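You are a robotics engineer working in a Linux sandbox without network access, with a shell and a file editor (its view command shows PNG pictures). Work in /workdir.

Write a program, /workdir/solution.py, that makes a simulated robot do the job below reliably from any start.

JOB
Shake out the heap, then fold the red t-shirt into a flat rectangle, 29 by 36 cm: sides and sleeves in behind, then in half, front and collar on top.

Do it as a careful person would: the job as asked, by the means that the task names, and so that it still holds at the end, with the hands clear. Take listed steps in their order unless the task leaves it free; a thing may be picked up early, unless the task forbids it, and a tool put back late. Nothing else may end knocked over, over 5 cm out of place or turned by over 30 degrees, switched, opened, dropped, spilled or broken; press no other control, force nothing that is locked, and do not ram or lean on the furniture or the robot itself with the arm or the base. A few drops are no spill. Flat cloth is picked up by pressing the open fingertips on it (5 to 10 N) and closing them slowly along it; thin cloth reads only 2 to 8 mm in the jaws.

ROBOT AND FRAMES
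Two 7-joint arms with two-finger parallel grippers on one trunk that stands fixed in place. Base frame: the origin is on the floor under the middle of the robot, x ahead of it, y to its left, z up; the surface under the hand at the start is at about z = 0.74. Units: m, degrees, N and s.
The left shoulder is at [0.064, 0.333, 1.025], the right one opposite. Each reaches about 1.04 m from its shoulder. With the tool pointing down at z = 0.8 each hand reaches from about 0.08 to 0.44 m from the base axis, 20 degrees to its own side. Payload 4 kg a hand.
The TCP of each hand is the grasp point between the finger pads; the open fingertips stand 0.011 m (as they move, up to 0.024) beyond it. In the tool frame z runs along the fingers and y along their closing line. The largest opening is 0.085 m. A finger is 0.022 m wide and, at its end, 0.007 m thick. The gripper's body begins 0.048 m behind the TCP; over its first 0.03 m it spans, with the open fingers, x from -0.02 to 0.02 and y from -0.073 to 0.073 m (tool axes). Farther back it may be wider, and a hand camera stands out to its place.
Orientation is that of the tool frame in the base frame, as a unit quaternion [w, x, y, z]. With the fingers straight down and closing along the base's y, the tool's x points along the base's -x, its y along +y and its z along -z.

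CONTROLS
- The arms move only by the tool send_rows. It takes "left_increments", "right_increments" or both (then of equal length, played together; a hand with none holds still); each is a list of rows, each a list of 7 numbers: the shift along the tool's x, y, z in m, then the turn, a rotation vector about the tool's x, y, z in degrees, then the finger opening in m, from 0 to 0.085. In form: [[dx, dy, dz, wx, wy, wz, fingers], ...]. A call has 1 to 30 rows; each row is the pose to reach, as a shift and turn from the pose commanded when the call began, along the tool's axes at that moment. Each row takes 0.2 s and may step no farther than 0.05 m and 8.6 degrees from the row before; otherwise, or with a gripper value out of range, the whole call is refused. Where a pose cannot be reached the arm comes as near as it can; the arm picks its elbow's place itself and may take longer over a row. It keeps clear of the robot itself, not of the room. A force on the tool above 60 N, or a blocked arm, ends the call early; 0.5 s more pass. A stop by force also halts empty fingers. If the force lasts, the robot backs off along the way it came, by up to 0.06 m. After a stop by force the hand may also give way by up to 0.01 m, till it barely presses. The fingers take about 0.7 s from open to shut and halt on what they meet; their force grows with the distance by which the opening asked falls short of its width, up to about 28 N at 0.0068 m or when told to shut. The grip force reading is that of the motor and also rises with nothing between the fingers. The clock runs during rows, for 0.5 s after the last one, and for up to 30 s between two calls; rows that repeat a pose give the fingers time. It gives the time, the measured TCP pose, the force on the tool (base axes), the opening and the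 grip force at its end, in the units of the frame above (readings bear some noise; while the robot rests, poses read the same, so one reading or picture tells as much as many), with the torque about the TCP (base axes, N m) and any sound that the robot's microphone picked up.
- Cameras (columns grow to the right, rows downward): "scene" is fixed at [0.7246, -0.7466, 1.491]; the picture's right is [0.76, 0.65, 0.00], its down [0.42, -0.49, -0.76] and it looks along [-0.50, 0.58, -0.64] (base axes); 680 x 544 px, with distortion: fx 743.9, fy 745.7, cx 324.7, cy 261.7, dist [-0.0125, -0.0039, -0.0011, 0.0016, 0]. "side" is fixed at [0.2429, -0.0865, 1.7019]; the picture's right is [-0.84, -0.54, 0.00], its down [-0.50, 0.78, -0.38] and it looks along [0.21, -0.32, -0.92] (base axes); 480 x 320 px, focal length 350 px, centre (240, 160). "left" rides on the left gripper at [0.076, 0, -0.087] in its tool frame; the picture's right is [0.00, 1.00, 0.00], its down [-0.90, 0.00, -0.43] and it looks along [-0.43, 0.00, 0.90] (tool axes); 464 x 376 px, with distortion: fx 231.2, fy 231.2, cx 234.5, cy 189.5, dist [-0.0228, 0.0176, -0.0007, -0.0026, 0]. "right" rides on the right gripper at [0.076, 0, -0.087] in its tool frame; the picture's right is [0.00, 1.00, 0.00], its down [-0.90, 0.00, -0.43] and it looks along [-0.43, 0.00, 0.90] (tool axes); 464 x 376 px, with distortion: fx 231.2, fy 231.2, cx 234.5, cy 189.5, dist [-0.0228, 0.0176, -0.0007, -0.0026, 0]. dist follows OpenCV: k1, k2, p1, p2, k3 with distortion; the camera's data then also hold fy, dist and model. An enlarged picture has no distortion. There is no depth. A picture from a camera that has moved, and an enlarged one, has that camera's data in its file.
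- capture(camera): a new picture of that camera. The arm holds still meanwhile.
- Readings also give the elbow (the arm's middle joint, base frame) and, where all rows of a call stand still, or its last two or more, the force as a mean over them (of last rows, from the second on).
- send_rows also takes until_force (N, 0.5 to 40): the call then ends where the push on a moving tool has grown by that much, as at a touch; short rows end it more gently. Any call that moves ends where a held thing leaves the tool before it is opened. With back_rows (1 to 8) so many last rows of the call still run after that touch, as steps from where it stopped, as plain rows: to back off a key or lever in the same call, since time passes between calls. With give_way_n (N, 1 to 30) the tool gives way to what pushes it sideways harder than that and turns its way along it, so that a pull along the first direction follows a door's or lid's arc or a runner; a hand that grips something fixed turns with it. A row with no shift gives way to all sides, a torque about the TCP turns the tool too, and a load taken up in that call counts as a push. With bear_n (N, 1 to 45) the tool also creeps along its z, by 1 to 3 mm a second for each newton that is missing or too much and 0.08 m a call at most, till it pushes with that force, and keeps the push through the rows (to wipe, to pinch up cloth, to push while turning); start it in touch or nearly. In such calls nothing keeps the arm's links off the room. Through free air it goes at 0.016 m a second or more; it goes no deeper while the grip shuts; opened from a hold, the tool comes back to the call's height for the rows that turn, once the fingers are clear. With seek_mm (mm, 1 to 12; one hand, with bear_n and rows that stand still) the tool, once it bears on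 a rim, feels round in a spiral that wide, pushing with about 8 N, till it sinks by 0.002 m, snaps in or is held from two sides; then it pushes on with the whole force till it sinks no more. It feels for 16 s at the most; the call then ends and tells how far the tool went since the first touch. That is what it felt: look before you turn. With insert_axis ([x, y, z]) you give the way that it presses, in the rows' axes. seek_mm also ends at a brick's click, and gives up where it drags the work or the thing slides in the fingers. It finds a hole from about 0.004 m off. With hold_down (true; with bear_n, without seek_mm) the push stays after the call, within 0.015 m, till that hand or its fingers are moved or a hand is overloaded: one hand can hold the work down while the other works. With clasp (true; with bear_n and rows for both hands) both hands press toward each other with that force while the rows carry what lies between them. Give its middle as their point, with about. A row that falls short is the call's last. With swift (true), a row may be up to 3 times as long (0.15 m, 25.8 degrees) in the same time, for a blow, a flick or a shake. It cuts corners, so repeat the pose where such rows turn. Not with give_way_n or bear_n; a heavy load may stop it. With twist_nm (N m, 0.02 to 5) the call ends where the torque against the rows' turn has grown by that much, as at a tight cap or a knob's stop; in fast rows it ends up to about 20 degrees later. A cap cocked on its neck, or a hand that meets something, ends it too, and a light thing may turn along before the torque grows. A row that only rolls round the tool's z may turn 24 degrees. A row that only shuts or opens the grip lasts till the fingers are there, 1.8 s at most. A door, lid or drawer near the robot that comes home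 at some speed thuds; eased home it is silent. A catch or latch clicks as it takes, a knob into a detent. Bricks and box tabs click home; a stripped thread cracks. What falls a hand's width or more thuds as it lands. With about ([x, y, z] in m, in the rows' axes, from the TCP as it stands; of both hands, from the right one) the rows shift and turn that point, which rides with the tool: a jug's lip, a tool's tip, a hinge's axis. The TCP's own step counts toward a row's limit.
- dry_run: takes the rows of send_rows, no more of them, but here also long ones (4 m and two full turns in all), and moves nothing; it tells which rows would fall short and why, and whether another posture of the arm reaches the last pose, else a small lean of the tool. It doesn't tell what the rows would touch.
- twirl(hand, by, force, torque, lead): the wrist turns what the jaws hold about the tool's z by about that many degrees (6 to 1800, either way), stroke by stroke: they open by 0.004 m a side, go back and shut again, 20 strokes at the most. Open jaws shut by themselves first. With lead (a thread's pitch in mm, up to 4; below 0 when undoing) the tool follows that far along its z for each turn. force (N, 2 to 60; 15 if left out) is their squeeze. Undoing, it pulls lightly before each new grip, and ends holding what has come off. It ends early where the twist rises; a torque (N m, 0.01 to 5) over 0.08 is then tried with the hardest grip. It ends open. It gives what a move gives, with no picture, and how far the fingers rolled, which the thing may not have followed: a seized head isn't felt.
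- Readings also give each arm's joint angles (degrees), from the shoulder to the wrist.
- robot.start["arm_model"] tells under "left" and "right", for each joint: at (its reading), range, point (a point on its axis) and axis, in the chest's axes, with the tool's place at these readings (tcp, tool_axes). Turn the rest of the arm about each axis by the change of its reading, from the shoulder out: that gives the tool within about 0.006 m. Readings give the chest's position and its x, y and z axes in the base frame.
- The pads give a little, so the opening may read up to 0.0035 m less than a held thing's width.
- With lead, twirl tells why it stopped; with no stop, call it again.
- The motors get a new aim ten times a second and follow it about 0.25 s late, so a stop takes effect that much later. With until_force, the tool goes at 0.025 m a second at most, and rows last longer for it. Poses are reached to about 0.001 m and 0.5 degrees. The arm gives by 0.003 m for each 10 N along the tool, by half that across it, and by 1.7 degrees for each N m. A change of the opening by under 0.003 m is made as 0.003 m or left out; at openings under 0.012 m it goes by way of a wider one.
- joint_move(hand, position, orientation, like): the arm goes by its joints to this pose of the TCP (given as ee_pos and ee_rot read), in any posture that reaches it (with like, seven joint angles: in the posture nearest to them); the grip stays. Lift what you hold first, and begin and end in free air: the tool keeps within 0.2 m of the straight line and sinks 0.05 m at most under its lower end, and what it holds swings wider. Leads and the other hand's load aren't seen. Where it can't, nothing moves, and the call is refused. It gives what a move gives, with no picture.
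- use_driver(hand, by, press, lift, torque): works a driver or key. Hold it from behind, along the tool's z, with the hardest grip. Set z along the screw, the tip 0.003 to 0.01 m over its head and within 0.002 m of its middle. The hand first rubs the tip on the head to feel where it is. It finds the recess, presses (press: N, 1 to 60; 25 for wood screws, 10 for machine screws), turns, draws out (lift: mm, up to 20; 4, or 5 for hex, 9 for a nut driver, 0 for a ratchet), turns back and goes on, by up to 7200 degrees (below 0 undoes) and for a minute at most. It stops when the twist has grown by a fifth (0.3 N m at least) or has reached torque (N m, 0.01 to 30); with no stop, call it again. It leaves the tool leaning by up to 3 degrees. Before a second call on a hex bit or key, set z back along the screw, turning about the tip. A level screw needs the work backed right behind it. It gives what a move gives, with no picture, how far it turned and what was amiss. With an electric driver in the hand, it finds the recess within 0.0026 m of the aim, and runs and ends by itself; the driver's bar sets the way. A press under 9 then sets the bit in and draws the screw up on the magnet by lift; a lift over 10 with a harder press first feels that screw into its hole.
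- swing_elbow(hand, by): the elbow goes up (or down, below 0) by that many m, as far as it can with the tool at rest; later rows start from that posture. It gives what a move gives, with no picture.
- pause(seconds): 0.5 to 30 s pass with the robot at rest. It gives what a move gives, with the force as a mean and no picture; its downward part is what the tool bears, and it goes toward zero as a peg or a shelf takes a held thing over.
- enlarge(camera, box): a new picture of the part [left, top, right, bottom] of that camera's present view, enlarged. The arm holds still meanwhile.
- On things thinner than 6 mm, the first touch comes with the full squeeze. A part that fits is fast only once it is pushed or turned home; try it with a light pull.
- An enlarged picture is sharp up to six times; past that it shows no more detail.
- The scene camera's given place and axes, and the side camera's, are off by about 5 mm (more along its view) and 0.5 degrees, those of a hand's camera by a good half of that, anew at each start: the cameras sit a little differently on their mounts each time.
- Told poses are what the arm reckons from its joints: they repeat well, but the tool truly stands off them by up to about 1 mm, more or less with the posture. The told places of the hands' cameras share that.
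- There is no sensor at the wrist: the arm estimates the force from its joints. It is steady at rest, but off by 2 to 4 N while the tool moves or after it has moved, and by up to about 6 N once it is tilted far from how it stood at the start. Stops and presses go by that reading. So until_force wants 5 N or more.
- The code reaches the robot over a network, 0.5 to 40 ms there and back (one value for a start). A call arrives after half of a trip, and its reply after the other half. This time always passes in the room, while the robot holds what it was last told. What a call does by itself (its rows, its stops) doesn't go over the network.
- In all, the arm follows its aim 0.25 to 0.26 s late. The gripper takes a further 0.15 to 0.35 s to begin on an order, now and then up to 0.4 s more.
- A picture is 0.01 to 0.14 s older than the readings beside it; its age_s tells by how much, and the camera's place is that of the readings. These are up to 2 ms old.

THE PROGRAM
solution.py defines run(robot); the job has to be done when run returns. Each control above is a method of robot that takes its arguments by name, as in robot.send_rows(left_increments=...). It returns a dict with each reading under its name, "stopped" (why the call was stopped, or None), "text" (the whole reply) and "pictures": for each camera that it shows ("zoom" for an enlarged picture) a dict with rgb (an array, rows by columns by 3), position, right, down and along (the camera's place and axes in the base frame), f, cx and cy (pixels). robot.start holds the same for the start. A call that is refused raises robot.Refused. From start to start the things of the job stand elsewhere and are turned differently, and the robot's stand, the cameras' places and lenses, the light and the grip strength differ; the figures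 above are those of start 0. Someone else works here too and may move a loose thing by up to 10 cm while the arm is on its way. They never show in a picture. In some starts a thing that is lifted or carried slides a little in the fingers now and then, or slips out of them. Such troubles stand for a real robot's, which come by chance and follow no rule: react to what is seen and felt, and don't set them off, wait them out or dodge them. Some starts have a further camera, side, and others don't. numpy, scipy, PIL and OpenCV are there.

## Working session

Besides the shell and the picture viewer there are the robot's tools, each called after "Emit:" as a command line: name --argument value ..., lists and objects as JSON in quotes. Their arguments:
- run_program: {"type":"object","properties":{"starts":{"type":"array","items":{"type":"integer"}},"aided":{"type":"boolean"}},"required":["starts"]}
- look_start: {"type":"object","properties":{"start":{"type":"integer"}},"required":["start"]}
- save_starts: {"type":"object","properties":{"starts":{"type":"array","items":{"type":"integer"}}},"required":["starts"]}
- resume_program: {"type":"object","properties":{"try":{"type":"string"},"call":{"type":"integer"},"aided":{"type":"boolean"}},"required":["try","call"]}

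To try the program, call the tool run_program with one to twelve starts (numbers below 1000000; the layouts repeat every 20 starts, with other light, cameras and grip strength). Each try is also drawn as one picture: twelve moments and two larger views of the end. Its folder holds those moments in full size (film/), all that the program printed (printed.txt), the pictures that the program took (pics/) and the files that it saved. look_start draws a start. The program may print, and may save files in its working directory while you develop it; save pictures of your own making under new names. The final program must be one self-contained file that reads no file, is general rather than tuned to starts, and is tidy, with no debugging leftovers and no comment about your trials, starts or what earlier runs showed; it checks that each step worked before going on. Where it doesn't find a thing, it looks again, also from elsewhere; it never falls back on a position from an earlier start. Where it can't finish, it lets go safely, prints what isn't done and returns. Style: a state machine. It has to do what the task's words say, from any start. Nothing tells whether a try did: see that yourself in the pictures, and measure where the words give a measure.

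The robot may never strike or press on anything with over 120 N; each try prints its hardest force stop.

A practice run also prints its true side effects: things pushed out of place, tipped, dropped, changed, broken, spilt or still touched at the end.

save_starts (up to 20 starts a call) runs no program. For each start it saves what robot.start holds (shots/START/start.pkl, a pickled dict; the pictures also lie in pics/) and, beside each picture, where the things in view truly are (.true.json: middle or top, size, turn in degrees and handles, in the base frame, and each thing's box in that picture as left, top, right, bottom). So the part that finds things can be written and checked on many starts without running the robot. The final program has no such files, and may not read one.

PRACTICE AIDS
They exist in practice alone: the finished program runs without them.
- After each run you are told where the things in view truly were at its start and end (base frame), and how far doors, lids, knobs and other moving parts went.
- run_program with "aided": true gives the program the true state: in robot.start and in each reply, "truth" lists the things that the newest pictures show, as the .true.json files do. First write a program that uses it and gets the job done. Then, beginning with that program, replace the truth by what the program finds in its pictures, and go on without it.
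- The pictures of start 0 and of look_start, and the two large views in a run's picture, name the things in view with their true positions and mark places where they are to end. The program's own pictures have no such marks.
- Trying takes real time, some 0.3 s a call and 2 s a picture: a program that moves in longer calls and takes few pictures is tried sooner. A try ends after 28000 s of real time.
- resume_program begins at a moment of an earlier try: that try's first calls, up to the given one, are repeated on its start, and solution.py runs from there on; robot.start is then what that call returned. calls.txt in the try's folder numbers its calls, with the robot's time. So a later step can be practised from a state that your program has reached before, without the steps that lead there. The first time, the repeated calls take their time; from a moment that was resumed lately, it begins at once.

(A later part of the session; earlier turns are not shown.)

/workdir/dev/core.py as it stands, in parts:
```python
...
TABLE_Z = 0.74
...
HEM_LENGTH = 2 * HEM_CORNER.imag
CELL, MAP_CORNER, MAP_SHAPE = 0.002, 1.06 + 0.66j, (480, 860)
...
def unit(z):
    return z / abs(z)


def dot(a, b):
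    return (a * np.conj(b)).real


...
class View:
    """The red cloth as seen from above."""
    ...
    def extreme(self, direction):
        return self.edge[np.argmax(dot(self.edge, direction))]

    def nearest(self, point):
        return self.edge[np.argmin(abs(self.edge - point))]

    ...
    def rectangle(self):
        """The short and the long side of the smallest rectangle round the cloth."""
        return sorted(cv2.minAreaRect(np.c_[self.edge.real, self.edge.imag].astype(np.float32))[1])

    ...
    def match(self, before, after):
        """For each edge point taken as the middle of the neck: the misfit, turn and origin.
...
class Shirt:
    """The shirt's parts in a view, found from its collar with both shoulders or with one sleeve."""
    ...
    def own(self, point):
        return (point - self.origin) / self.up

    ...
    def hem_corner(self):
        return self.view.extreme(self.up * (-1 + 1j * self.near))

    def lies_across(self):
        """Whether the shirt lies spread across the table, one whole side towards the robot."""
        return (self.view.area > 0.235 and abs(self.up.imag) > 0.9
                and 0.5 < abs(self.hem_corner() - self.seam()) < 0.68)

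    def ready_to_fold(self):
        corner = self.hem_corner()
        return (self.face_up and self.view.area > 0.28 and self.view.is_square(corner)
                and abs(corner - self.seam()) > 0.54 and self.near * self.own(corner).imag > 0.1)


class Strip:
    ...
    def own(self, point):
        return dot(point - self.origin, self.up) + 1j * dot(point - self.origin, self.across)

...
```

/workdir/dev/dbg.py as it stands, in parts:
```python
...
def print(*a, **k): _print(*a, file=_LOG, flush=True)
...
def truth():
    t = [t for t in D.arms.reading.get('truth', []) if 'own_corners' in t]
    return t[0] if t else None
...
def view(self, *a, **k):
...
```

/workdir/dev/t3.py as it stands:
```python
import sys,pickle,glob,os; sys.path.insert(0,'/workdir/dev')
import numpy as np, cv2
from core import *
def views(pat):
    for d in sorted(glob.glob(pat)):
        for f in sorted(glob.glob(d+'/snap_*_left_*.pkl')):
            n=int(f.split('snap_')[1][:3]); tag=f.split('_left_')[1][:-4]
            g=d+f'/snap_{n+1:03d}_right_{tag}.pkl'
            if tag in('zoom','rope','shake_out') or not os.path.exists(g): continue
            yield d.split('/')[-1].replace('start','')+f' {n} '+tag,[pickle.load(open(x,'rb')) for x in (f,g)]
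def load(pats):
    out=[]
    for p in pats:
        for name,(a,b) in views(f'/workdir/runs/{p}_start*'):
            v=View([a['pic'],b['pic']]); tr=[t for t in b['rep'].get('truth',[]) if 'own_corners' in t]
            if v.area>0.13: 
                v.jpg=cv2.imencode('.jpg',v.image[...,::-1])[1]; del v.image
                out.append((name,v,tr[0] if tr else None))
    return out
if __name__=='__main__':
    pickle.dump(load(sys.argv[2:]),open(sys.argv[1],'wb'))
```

View /workdir/view/a.jpg

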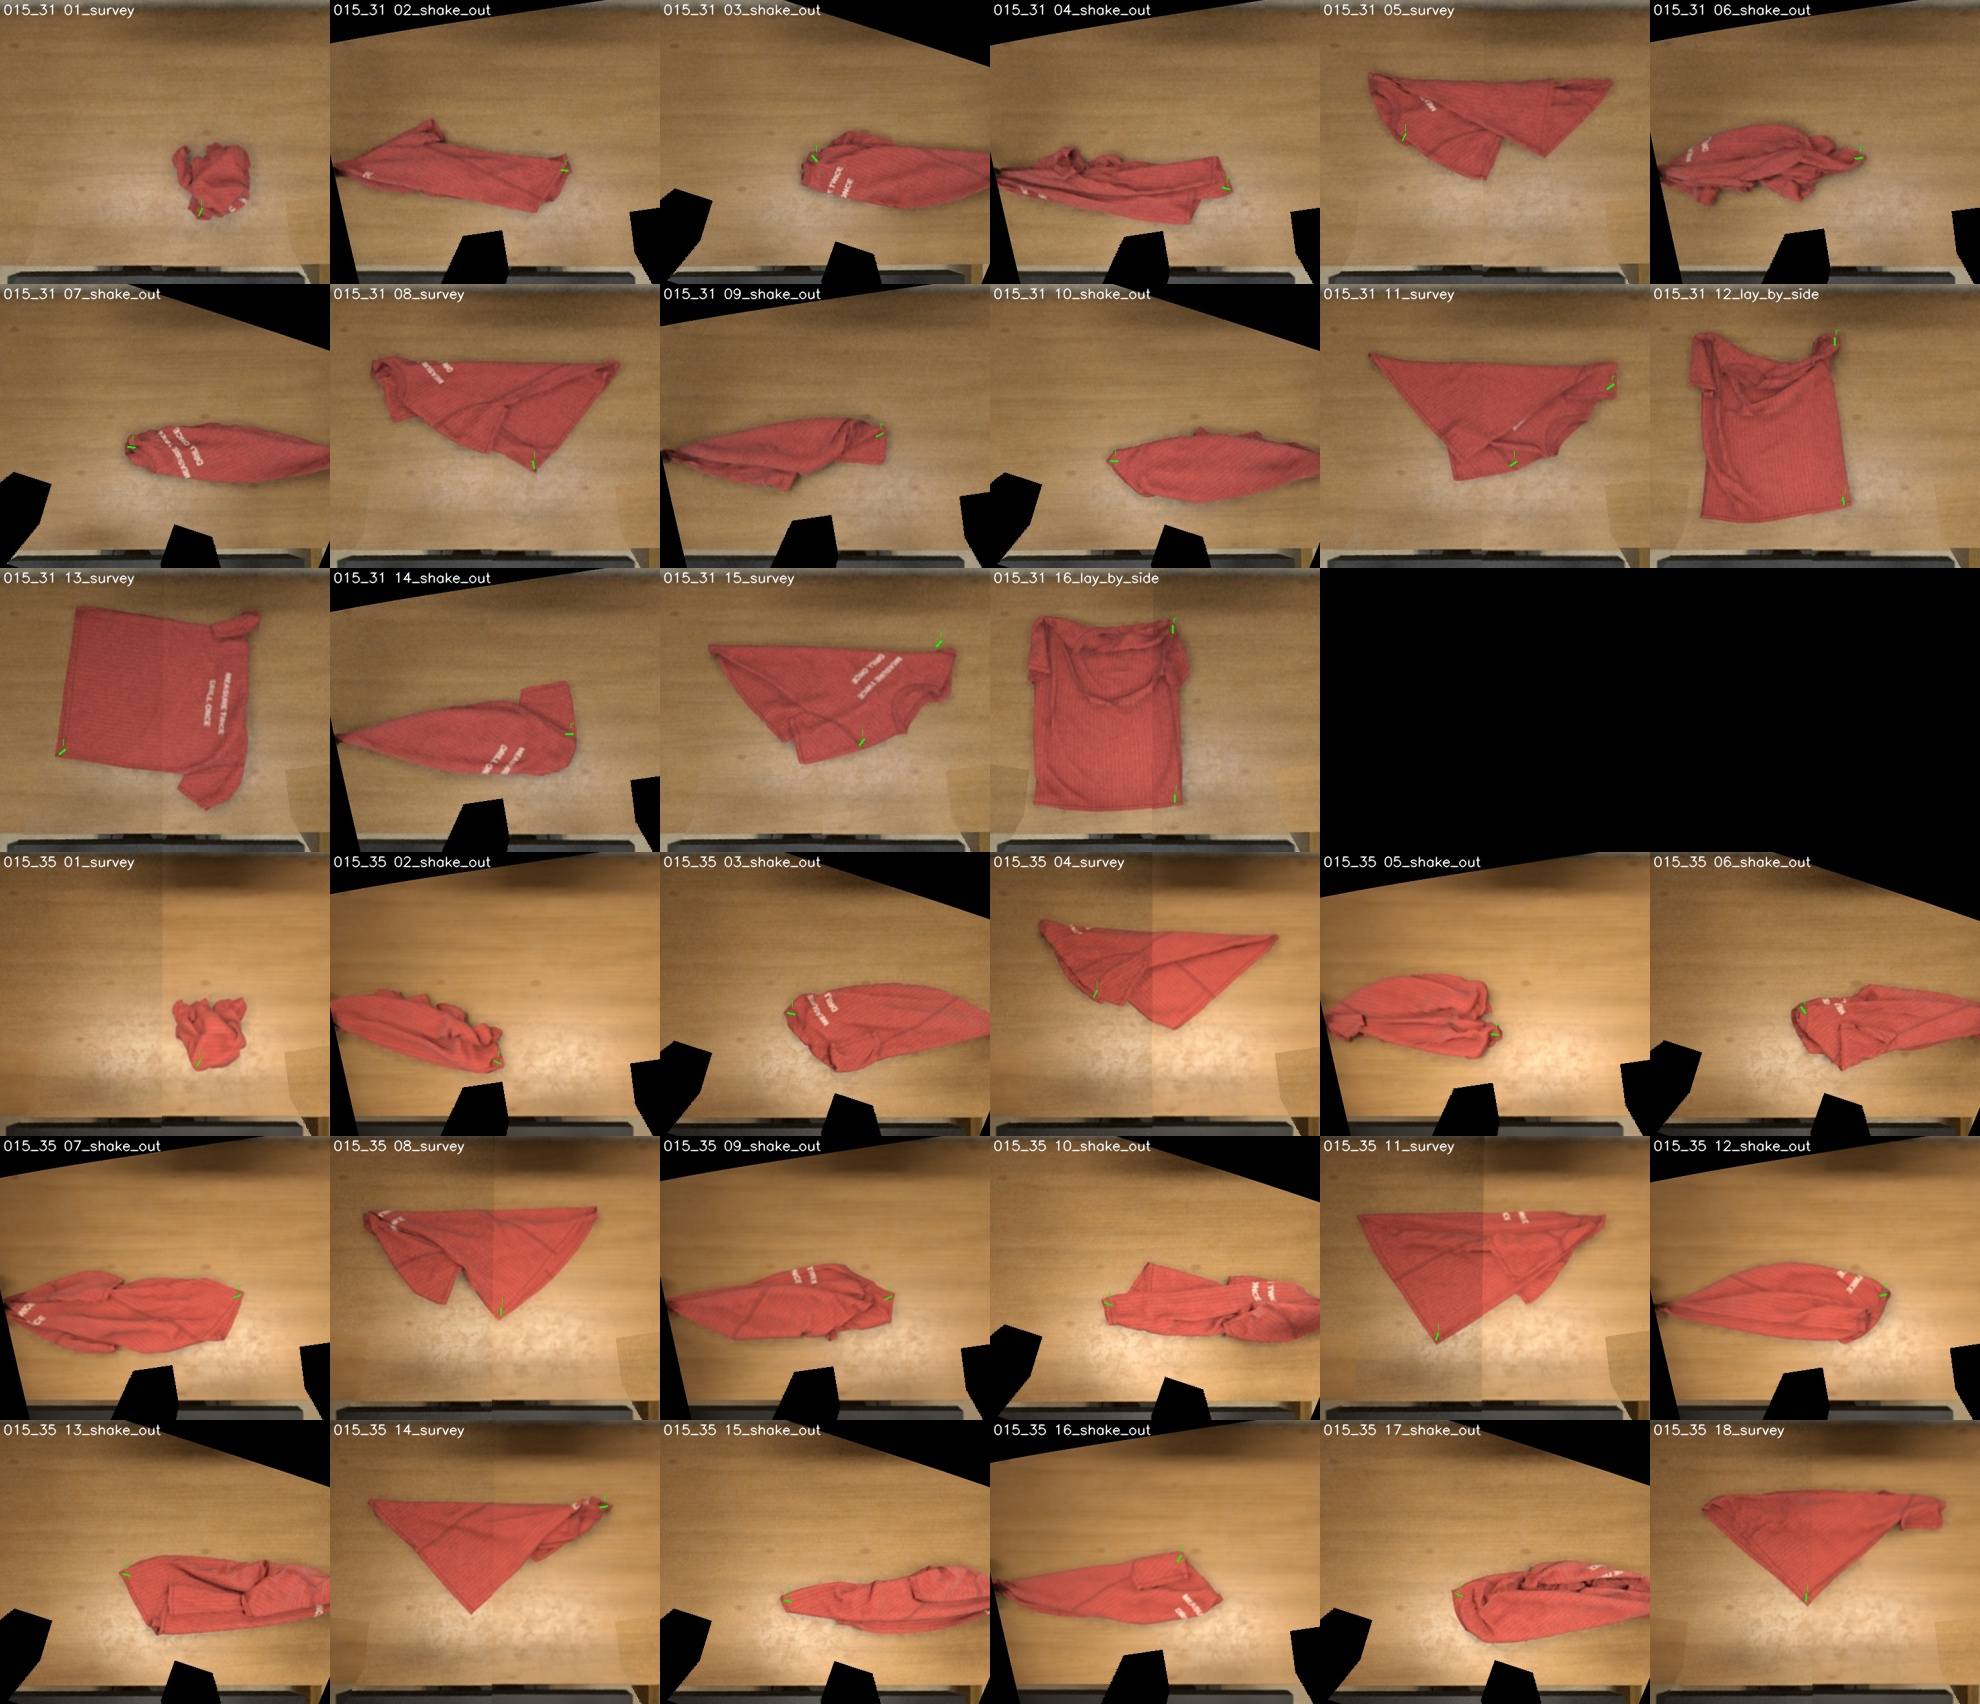

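```bash
cd /workdir; cat > dev/t7.py <<'E'
import glob,cv2,numpy as np,re,sys
tiles=[];w=165
for d in sum([sorted(glob.glob(f'/workdir/runs/{p}_*')) for p in sys.argv[1:]],[]):
    fs=sorted(glob.glob(d+'/top_*.jpg'))
    for i,f in enumerate(fs[:-1]):
        if 'lay_by_side' in f:
            r=[]
            for g in fs[i-1:i+2]:
                im=cv2.resize(cv2.imread(g)[40:420,120:560],(w,int(w*380/440)),interpolation=cv2.INTER_AREA); r.append(im)
            t=np.hstack(r); cv2.putText(t,d.split('/')[-1].replace('start','')+' '+f.split('/')[-1][4:6],(2,10),0,0.38,(255,255,255),1,cv2.LINE_AA); t[:,:2]=255; tiles.append(t)
while len(tiles)%4: tiles.append(tiles[0]*0)
cv2.imwrite('/workdir/view/a.jpg',np.vstack([np.hstack(tiles[i:i+4]) for i in range(0,len(tiles),4)]),[1,92])
E
python dev/t7.py 012 014 015 016
```

```text
(no output)
```

View /workdir/view/a.jpg

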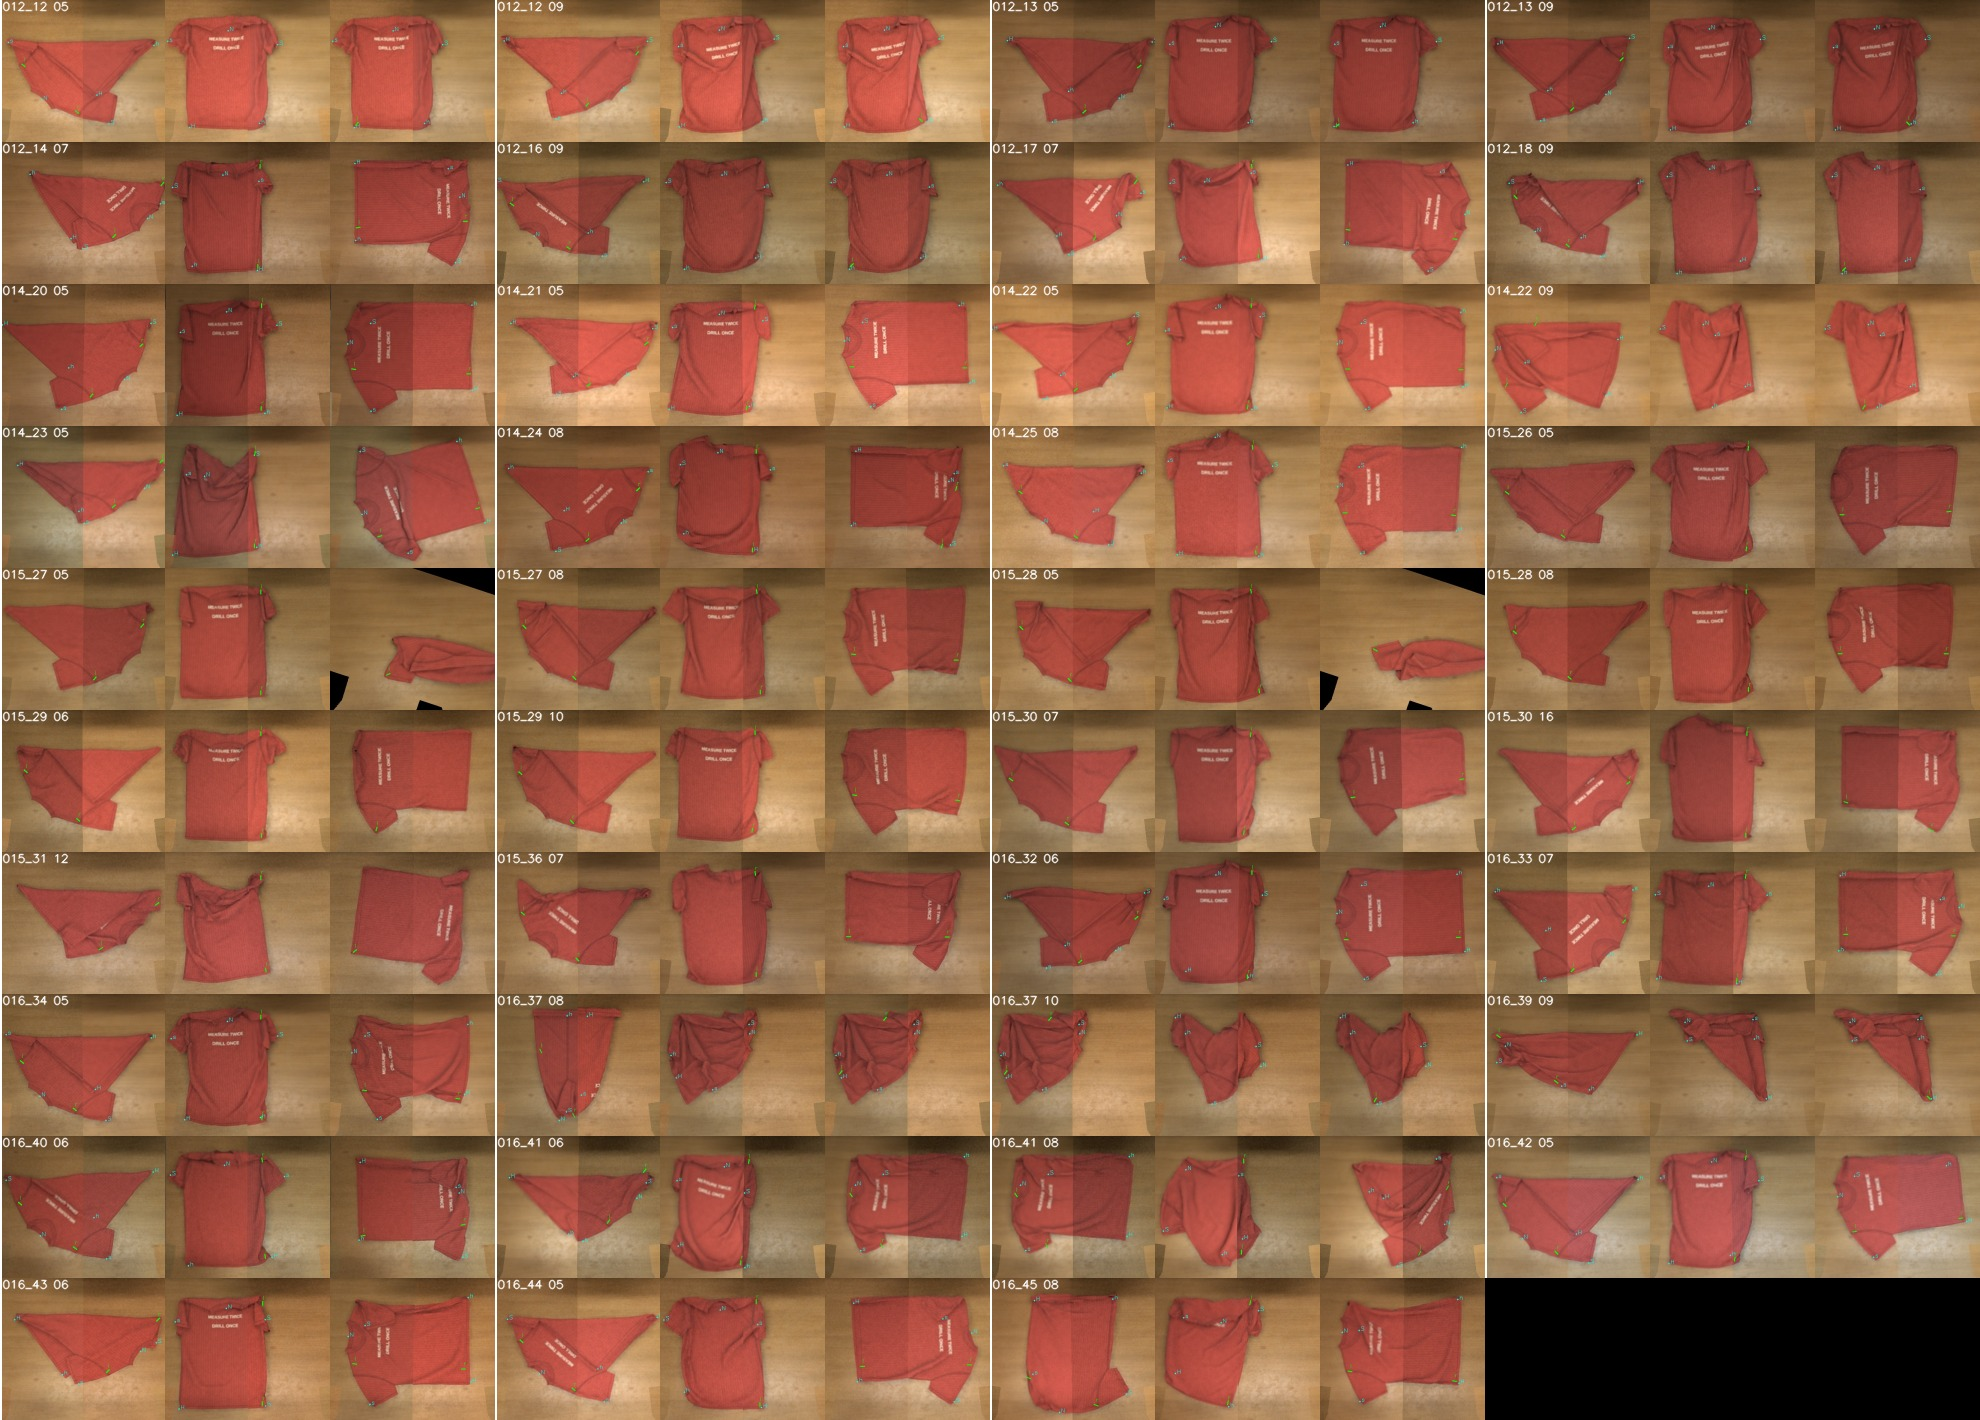

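```bash
cd /workdir; cat > dev/t8.py <<'E'
import pickle,sys; sys.path.insert(0,'/workdir/dev')
from core import *
V=pickle.load(open('/tmp/v_all.pkl','rb'))
rows=[]
for n,v,t in V:
    if 'survey' not in n or v.area<0.15: continue
    s=Shirt(v)
    if s.misfit>1.15: continue
    err=abs(s.origin-(t['neck'][0]+1j*t['neck'][1])) if t else np.nan
    loc=v.match(0.11,0.11)[0][s.neck]*1000; both=v.match(0.18,0.18)[0][s.neck]*1000
    e=s.own(v.edge[(s.neck+np.arange(-28,29))%len(v.edge)])
    dl=e[:20].real.max()-e[24:33].real.mean(); dr=e[37:].real.max()-e[24:33].real.mean()
    rows.append((err,n,s.misfit,loc,both,dl*1000,dr*1000,v.area))
rows.sort(key=lambda r:r[3])
for r in rows: 
    if r[3]>2.2 or r[0]>0.04: print(('BAD ' if r[0]>0.04 else '?   ' if np.isnan(r[0]) else 'ok  ')+'%.3f %-18s m%.2f loc%.1f both%.1f notch %.0f %.0f a%.3f'%r)
print(len(rows), sum(r[3]<=2.2 for r in rows))
E
python dev/t8.py
```

```text
ok  0.023 008_2 15 survey    m0.79 loc2.3 both2.8 notch 14 25 a0.288
ok  0.016 014_22 13 survey   m0.61 loc2.4 both5.8 notch 19 16 a0.263
ok  0.008 016_34 5 survey    m0.71 loc2.4 both3.6 notch 8 9 a0.218
ok  0.006 012_12 5 survey    m0.66 loc2.4 both3.6 notch 10 9 a0.209
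ok  0.017 014_21 17 survey   m0.69 loc2.5 both4.9 notch 20 13 a0.255
BAD 0.050 008_3 12 survey    m1.14 loc2.5 both7.1 notch 6 2 a0.174
?   nan 015_29 21 survey   m0.67 loc2.6 both4.2 notch 11 15 a0.277
ok  0.009 008_0 5 survey     m0.64 loc2.6 both4.0 notch 7 7 a0.213
?   nan 015_29 6 survey    m0.54 loc2.6 both3.6 notch 14 9 a0.207
?   nan 015_31 14 survey   m0.50 loc2.6 both4.6 notch 15 4 a0.174
ok  0.014 014_21 5 survey    m0.53 loc2.6 both3.0 notch 11 9 a0.194
ok  0.013 010_8 9 survey     m0.64 loc2.7 both3.3 notch 11 8 a0.288
ok  0.016 010_6 18 survey    m0.79 loc2.8 both4.5 notch -1 14 a0.195
ok  0.013 010_6 5 survey     m0.77 loc3.0 both4.1 notch 7 9 a0.218
BAD 0.156 014_21 19 survey   m0.87 loc3.0 both3.1 notch 19 8 a0.253
ok  0.031 016_43 6 survey    m0.67 loc3.0 both5.7 notch 27 36 a0.186
ok  0.010 014_22 9 survey    m0.72 loc3.0 both4.1 notch 7 6 a0.306
ok  0.009 016_34 9 survey    m0.78 loc3.1 both4.5 notch 10 7 a0.263
ok  0.014 016_32 10 survey   m0.81 loc3.1 both4.0 notch 10 7 a0.320
?   nan 015_31 21 survey   m0.57 loc3.1 both7.2 notch 24 22 a0.182
?   nan 015_29 13 survey   m0.57 loc3.2 both3.8 notch 12 7 a0.209
ok  0.013 008_0 9 survey     m0.65 loc3.2 both3.3 notch 8 14 a0.280
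ok  0.010 012_13 12 survey   m0.71 loc3.2 both4.9 notch 6 6 a0.211
?   nan 015_36 14 survey   m0.96 loc3.3 both3.5 notch 14 2 a0.283
ok  0.011 010_7 9 survey     m0.66 loc3.4 both4.0 notch 15 -2 a0.285
?   nan 015_28 18 survey   m0.73 loc3.5 both5.4 notch 7 10 a0.272
ok  0.013 010_6 8 survey     m0.99 loc3.5 both4.5 notch 7 5 a0.207
ok  0.016 010_9 5 survey     m0.66 loc3.6 both4.5 notch 8 7 a0.213
BAD 0.115 008_4 14 survey    m1.06 loc3.6 both4.0 notch 17 -1 a0.212
?   nan 015_27 10 survey   m0.87 loc3.6 both5.2 notch 7 5 a0.209
BAD 0.425 016_37 13 survey   m0.63 loc3.6 both4.7 notch 11 1 a0.166
?   nan 015_29 17 survey   m0.77 loc3.7 both4.8 notch 9 6 a0.292
?   nan 015_26 5 survey    m0.78 loc3.8 both5.3 notch 7 7 a0.212
ok  0.009 012_12 12 survey   m0.87 loc3.8 both4.9 notch 5 8 a0.201
?   nan 015_36 12 survey   m0.70 loc4.0 both6.4 notch 18 11 a0.241
BAD 0.067 012_14 12 survey   m0.76 loc4.0 both5.0 notch 12 9 a0.285
BAD 0.430 012_16 15 survey   m1.10 loc4.1 both3.9 notch 23 -1 a0.260
ok  0.009 012_12 19 survey   m0.74 loc4.1 both4.9 notch 5 7 a0.210
BAD 0.151 012_13 16 survey   m1.03 loc4.1 both3.7 notch 12 -2 a0.280
ok  0.032 016_41 15 survey   m0.87 loc4.2 both4.9 notch 19 7 a0.210
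ok  0.015 016_33 12 survey   m0.64 loc4.2 both4.4 notch 16 1 a0.284
ok  0.028 016_44 9 survey    m0.81 loc4.3 both5.0 notch 20 -2 a0.295
BAD 0.172 016_39 10 survey   m0.84 loc4.3 both8.1 notch 30 17 a0.166
?   nan 015_30 11 survey   m0.84 loc4.4 both5.2 notch 6 1 a0.281
BAD 0.367 010_10 16 survey   m1.13 loc4.5 both4.1 notch 2 7 a0.177
ok  0.004 010_8 18 survey    m0.72 loc4.5 both4.9 notch 6 8 a0.209
BAD 0.266 016_41 11 survey   m0.85 loc4.6 both5.6 notch 1 6 a0.280
BAD 0.068 016_40 11 survey   m0.83 loc4.9 both7.2 notch 10 11 a0.264
BAD 0.052 012_17 8 survey    m0.83 loc5.0 both9.3 notch 36 6 a0.178
BAD 0.538 012_12 16 survey   m1.13 loc5.0 both7.8 notch -7 6 a0.265
?   nan 015_28 14 survey   m0.95 loc5.2 both5.9 notch 5 -1 a0.295
BAD 0.442 008_3 14 survey    m1.04 loc5.2 both6.5 notch -7 10 a0.180
BAD 0.254 014_24 13 survey   m0.97 loc5.3 both6.5 notch 6 -1 a0.262
BAD 0.115 016_40 13 survey   m1.10 loc5.3 both8.3 notch 2 1 a0.260
?   nan 015_29 10 survey   m1.08 loc5.4 both5.7 notch 4 -0 a0.275
BAD 0.302 014_20 15 survey   m1.09 loc5.5 both6.2 notch 2 4 a0.184
ok  0.008 016_45 9 survey    m0.85 loc5.6 both5.4 notch 2 -0 a0.285
ok  0.018 016_38 12 survey   m0.88 loc5.7 both6.0 notch -2 -1 a0.210
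BAD 0.199 016_37 9 survey    m0.99 loc5.7 both5.6 notch -0 2 a0.195
BAD 0.307 008_4 7 survey     m1.10 loc5.8 both6.4 notch 1 4 a0.162
?   nan 015_26 9 survey    m0.93 loc5.8 both6.4 notch -1 1 a0.294
ok  0.028 016_39 6 survey    m1.12 loc6.3 both5.6 notch 28 17 a0.189
?   nan 015_30 27 survey   m0.87 loc6.5 both6.8 notch -4 -3 a0.280
ok  0.006 012_16 7 survey    m1.12 loc6.9 both7.3 notch -4 1 a0.220
?   nan 015_30 29 survey   m0.98 loc7.8 both7.4 notch -3 4 a0.285
132 67
```

```bash
cd /workdir; cat > dev/t9.py <<'E'
import pickle,sys; sys.path.insert(0,'/workdir/dev')
from core import *
V=pickle.load(open('/tmp/v_all.pkl','rb'))
def cell(p): q = (MAP_CORNER - p) / CELL; return int(round(q.imag)), int(round(q.real))
T=[]
for n,v,t in V:
    if 'lay_by_side' not in n or v.area<0.24 or n[:3]<'012': continue
    im=cv2.imdecode(v.jpg,1)
    top=v.edge[v.edge.real>v.edge.real.max()-0.27]; c=top[np.argmax(dot(top,-1j+0.0))]; h=v.extreme(-1-1j)
    cv2.circle(im,cell(c),4,(0,255,0),1)
    if t:
        for k in t['own_corners'][2:]: cv2.circle(im,cell(k[0]+1j*k[1]),2,(255,255,0),-1)
    im=cv2.resize(im[60:260,290:450],(240,300),interpolation=cv2.INTER_CUBIC); cv2.putText(im,n[:9]+' %.2f'%abs(c-h),(2,12),0,0.45,(255,255,255),1,cv2.LINE_AA); T.append(im)
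while len(T)%8: T.append(T[0]*0)
cv2.imwrite('/workdir/view/a.jpg',np.vstack([np.hstack(T[i:i+8]) for i in range(0,len(T),8)]))
E
python dev/t9.py
```

```text
(no output)
```

View /workdir/view/a.jpg

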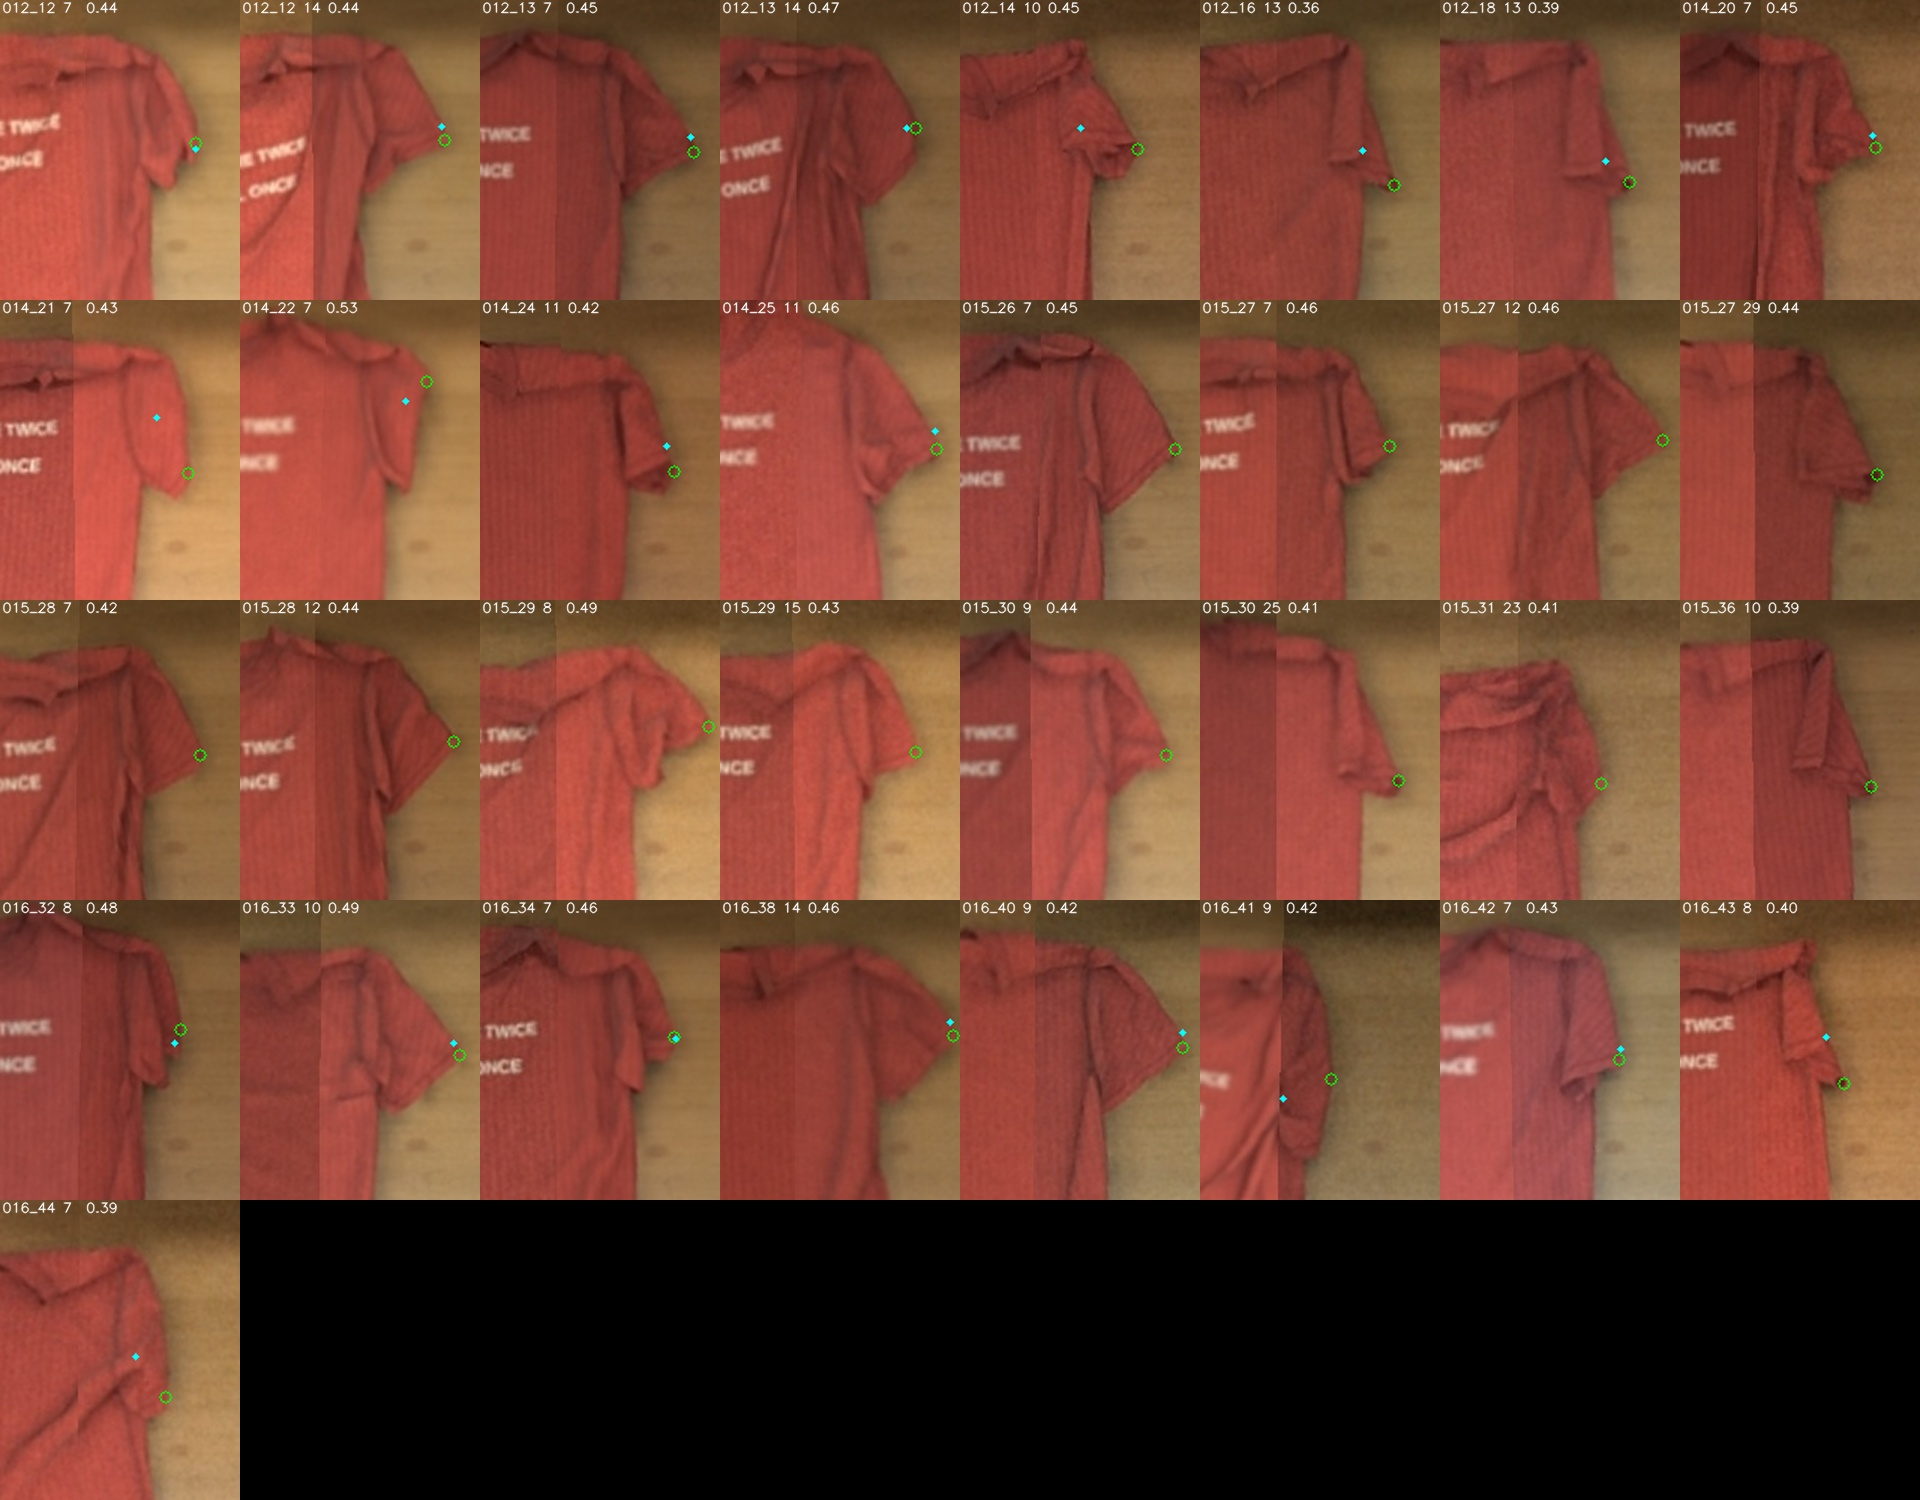

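```bash
cd /workdir; cat > dev/t10.py <<'E'
import pickle,sys; sys.path.insert(0,'/workdir/dev')
from core import *
import t3
V=pickle.load(open('/tmp/v_all.pkl','rb'))
def cell(p): q = (MAP_CORNER - p) / CELL; return int(round(q.imag)), int(round(q.real))
def sleeve_tip(view):
    tip = view.extreme(-1)
    hem, neck = sorted((view.extreme(1j), view.extreme(-1j)), key=lambda end: abs(abs(end - tip) - HEM_LENGTH))
    middle = (tip + hem) / 2
    if abs(abs(hem - tip) - HEM_LENGTH) > 0.07 or abs(view.nearest(middle) - middle) > 0.022: return tip
    normal = 1j*unit(tip - neck); normal *= -np.sign(normal.real)
    c = view.edge[(abs(view.edge - neck) < 0.4)]
    return c[np.argmax(dot(c, normal))]
T=[]
for n,v,t in V:
    if 'survey' not in n or v.area>0.235 or v.rectangle()[1]<0.68 or np.ptp(v.edge.imag)<0.7: continue
    s=Shirt(v)
    if s.misfit<min(1,4.4*v.area): continue
    im=cv2.imdecode(v.jpg,1); cv2.circle(im,cell(sleeve_tip(v)),7,(0,255,0),2)
    if t:
        for k in t['own_corners'][2:]: cv2.circle(im,cell(k[0]+1j*k[1]),4,(255,255,0),-1)
    im=cv2.resize(im[80:400,100:580],(240,160),interpolation=cv2.INTER_AREA); cv2.putText(im,n[:9],(2,12),0,0.45,(255,255,255),1,cv2.LINE_AA); T.append(im)
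while len(T)%8: T.append(T[0]*0)
A=np.vstack([np.hstack(T[i:i+8]) for i in range(0,len(T),8)])
T=[];P=[]
for name,(a,b) in t3.views('/workdir/runs/01[0-6]_start*'):
    if 'inspect' not in name: continue
    v=View([a['pic'],b['pic']],TABLE_Z+0.02); P.append((name,v))
    im=v.image[...,::-1].copy(); c=cell(v.cloth.mean()); im=cv2.getRectSubPix(im,(240,200),c); cv2.putText(im,name[:9],(2,12),0,0.45,(255,255,255),1,cv2.LINE_AA); T.append(im); del v.image
pickle.dump(P,open('/tmp/packs.pkl','wb'))
while len(T)%8: T.append(T[0]*0)
cv2.imwrite('/workdir/view/a.jpg',np.vstack([A]+[np.hstack(T[i:i+8]) for i in range(0,len(T),8)]))
E
cd dev; python t10.py
```

```text
(no output)
```

View /workdir/view/a.jpg

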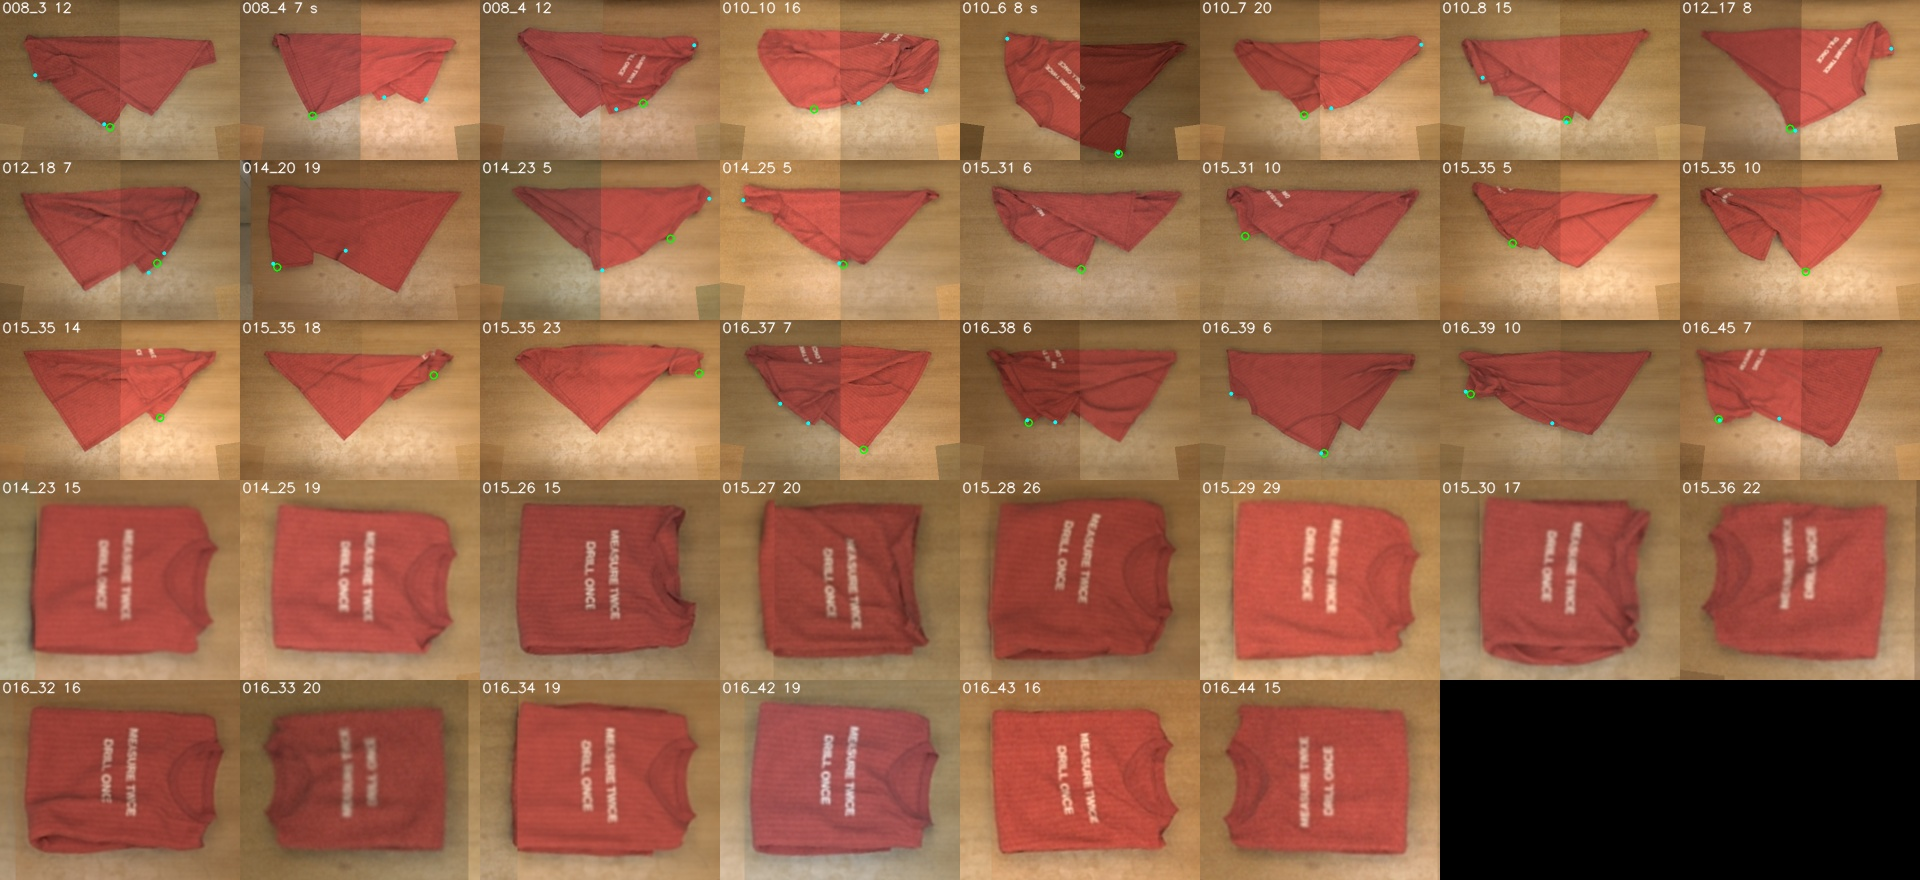

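```bash
cd /workdir; cp dev/core.py dev/core_016.py; cat > dev/t11.py <<'E'
import pickle,sys; sys.path.insert(0,'/workdir/dev')
from core import *
for n,v in pickle.load(open('/tmp/packs.pkl','rb')):
    up=1j if n[4:6] in('36','33','44') else -1j
    ang=cv2.minAreaRect(np.c_[v.edge.real,v.edge.imag].astype(np.float32))[2]
    up=max(np.exp(1j*np.radians(ang))*1j**np.arange(4),key=lambda d:dot(d,up))
    e=(v.edge-v.cloth.mean())/up; e=e[e.real>0.1]
    f=lambda a,b:e.real[(e.imag>a)&(e.imag<b)]
    print(n,np.round(v.rectangle(),3),'%.2f'%(v.area/np.prod(v.rectangle())),'mid-corners %.1f'%(1000*(f(-0.08,0.08).mean()-(f(0.1,0.125).mean()+f(-0.125,-0.1).mean())/2)), 'print %.3f'%(e.real.max()-((v.print-v.cloth.mean())/up).real.mean()), 'print off %.3f'%((v.print-v.cloth.mean())/up).imag.mean(), len(v.print))
V=pickle.load(open('/tmp/v_all.pkl','rb'))
for n,v,t in V:
    if 'survey' in n and v.area>0.255:
        s=Shirt(v)
        if s.found and s.lies_across(): print(n[:9],'%.2f'%s.misfit,np.round(s.own(s.hem_corner()),3),s.ready_to_fold(),end=' | ')
E
python dev/t11.py
```

```text
014_23 15 inspect [0.298 0.366] 0.92 mid-corners 14.3 print 0.198 print off 0.011 1313
014_25 19 inspect [0.286 0.36 ] 0.94 mid-corners 17.2 print 0.191 print off 0.009 1411
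015_26 15 inspect [0.3   0.352] 0.90 mid-corners -4.2 print 0.180 print off 0.010 1293
015_27 20 inspect [0.308 0.332] 0.91 mid-corners -12.9 print 0.166 print off -0.007 1449
015_28 26 inspect [0.32  0.369] 0.90 mid-corners 13.7 print 0.192 print off 0.047 1257
015_29 29 inspect [0.312 0.366] 0.91 mid-corners 20.6 print 0.189 print off 0.031 1543
015_30 17 inspect [0.329 0.33 ] 0.91 mid-corners -9.1 print 0.169 print off 0.025 1469
015_36 22 inspect [0.31  0.359] 0.91 mid-corners 10.8 print 0.184 print off -0.032 1397
016_32 16 inspect [0.289 0.389] 0.92 mid-corners 14.1 print 0.199 print off 0.017 1180
016_33 20 inspect [0.281 0.354] 0.93 mid-corners 10.2 print 0.180 print off -0.015 1510
016_34 19 inspect [0.301 0.365] 0.92 mid-corners 9.7 print 0.188 print off 0.010 1396
016_42 19 inspect [0.3   0.365] 0.91 mid-corners 13.0 print 0.191 print off 0.019 1437
016_43 16 inspect [0.284 0.365] 0.93 mid-corners 14.0 print 0.195 print off 0.006 1135
016_44 15 inspect [0.29  0.362] 0.95 mid-corners 4.1 print 0.175 print off 0.003 1294
008_0 9 s 0.65 (-0.652+0.167j) False | 008_1 12  0.63 (-0.671-0.189j) True | 008_2 13  0.69 (-0.633+0.219j) False | 008_2 15  0.79 (-0.621+0.229j) False | 008_3 7 s 0.60 (-0.676-0.201j) True | 010_6 15  0.44 (-0.674+0.23j) True | 010_7 9 s 0.66 (-0.676-0.134j) False | 010_7 11  0.36 (-0.676-0.227j) True | 010_8 9 s 0.64 (-0.622+0.205j) False | 012_14 12 0.76 (-0.637-0.229j) True | 012_17 12 0.40 (-0.638-0.232j) True | 014_20 9  0.39 (-0.685+0.222j) True | 014_21 9  0.26 (-0.678+0.215j) True | 014_21 13 0.46 (-0.663+0.192j) False | 014_21 15 0.41 (-0.663+0.172j) False | 014_22 9  0.72 (-0.67+0.246j) True | 014_22 13 0.61 (-0.582+0.29j) False | 014_23 9  0.60 (-0.608+0.274j) True | 014_24 13 0.97 (-0.527-0.216j) False | 014_25 13 0.38 (-0.647+0.209j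) True | 015_26 9  0.93 (-0.64+0.198j) True | 015_27 14 0.53 (-0.608+0.241j) True | 015_28 14 0.95 (-0.628+0.246j) True | 015_28 18 0.73 (-0.602+0.269j) False | 015_28 20 0.53 (-0.616+0.283j) True | 015_29 17 0.77 (-0.602+0.28j) True | 015_29 21 0.67 (-0.628+0.254j) False | 015_29 23 0.60 (-0.642+0.272j) True | 015_30 11 0.84 (-0.664+0.176j) True | 015_30 27 0.87 (-0.551-0.231j) False | 015_36 14 0.96 (-0.656-0.175j) False | 015_36 16 0.65 (-0.637-0.267j) True | 016_32 10 0.81 (-0.689+0.228j) True | 016_33 12 0.64 (-0.662-0.157j) True | 016_34 9  0.78 (-0.582+0.278j) False | 016_34 11 0.41 (-0.653+0.208j) False | 016_34 13 0.38 (-0.632+0.269j) True | 016_40 11 0.83 (-0.608-0.241j) False | 016_42 9  0.55 (-0.671+0.204j) False | 016_42 11 0.38 (-0.667+0.219j) False | 016_42 13 0.40 (-0.668+0.237j) True | 016_43 10 0.41 (-0.674+0.217j) True | 016_44 9  0.81 (-0.652-0.131j) True | 016_45 13 0.41 (-0.65+0.232j) False | 016_45 15 0.48 (-0.667+0.217j) False | 
```

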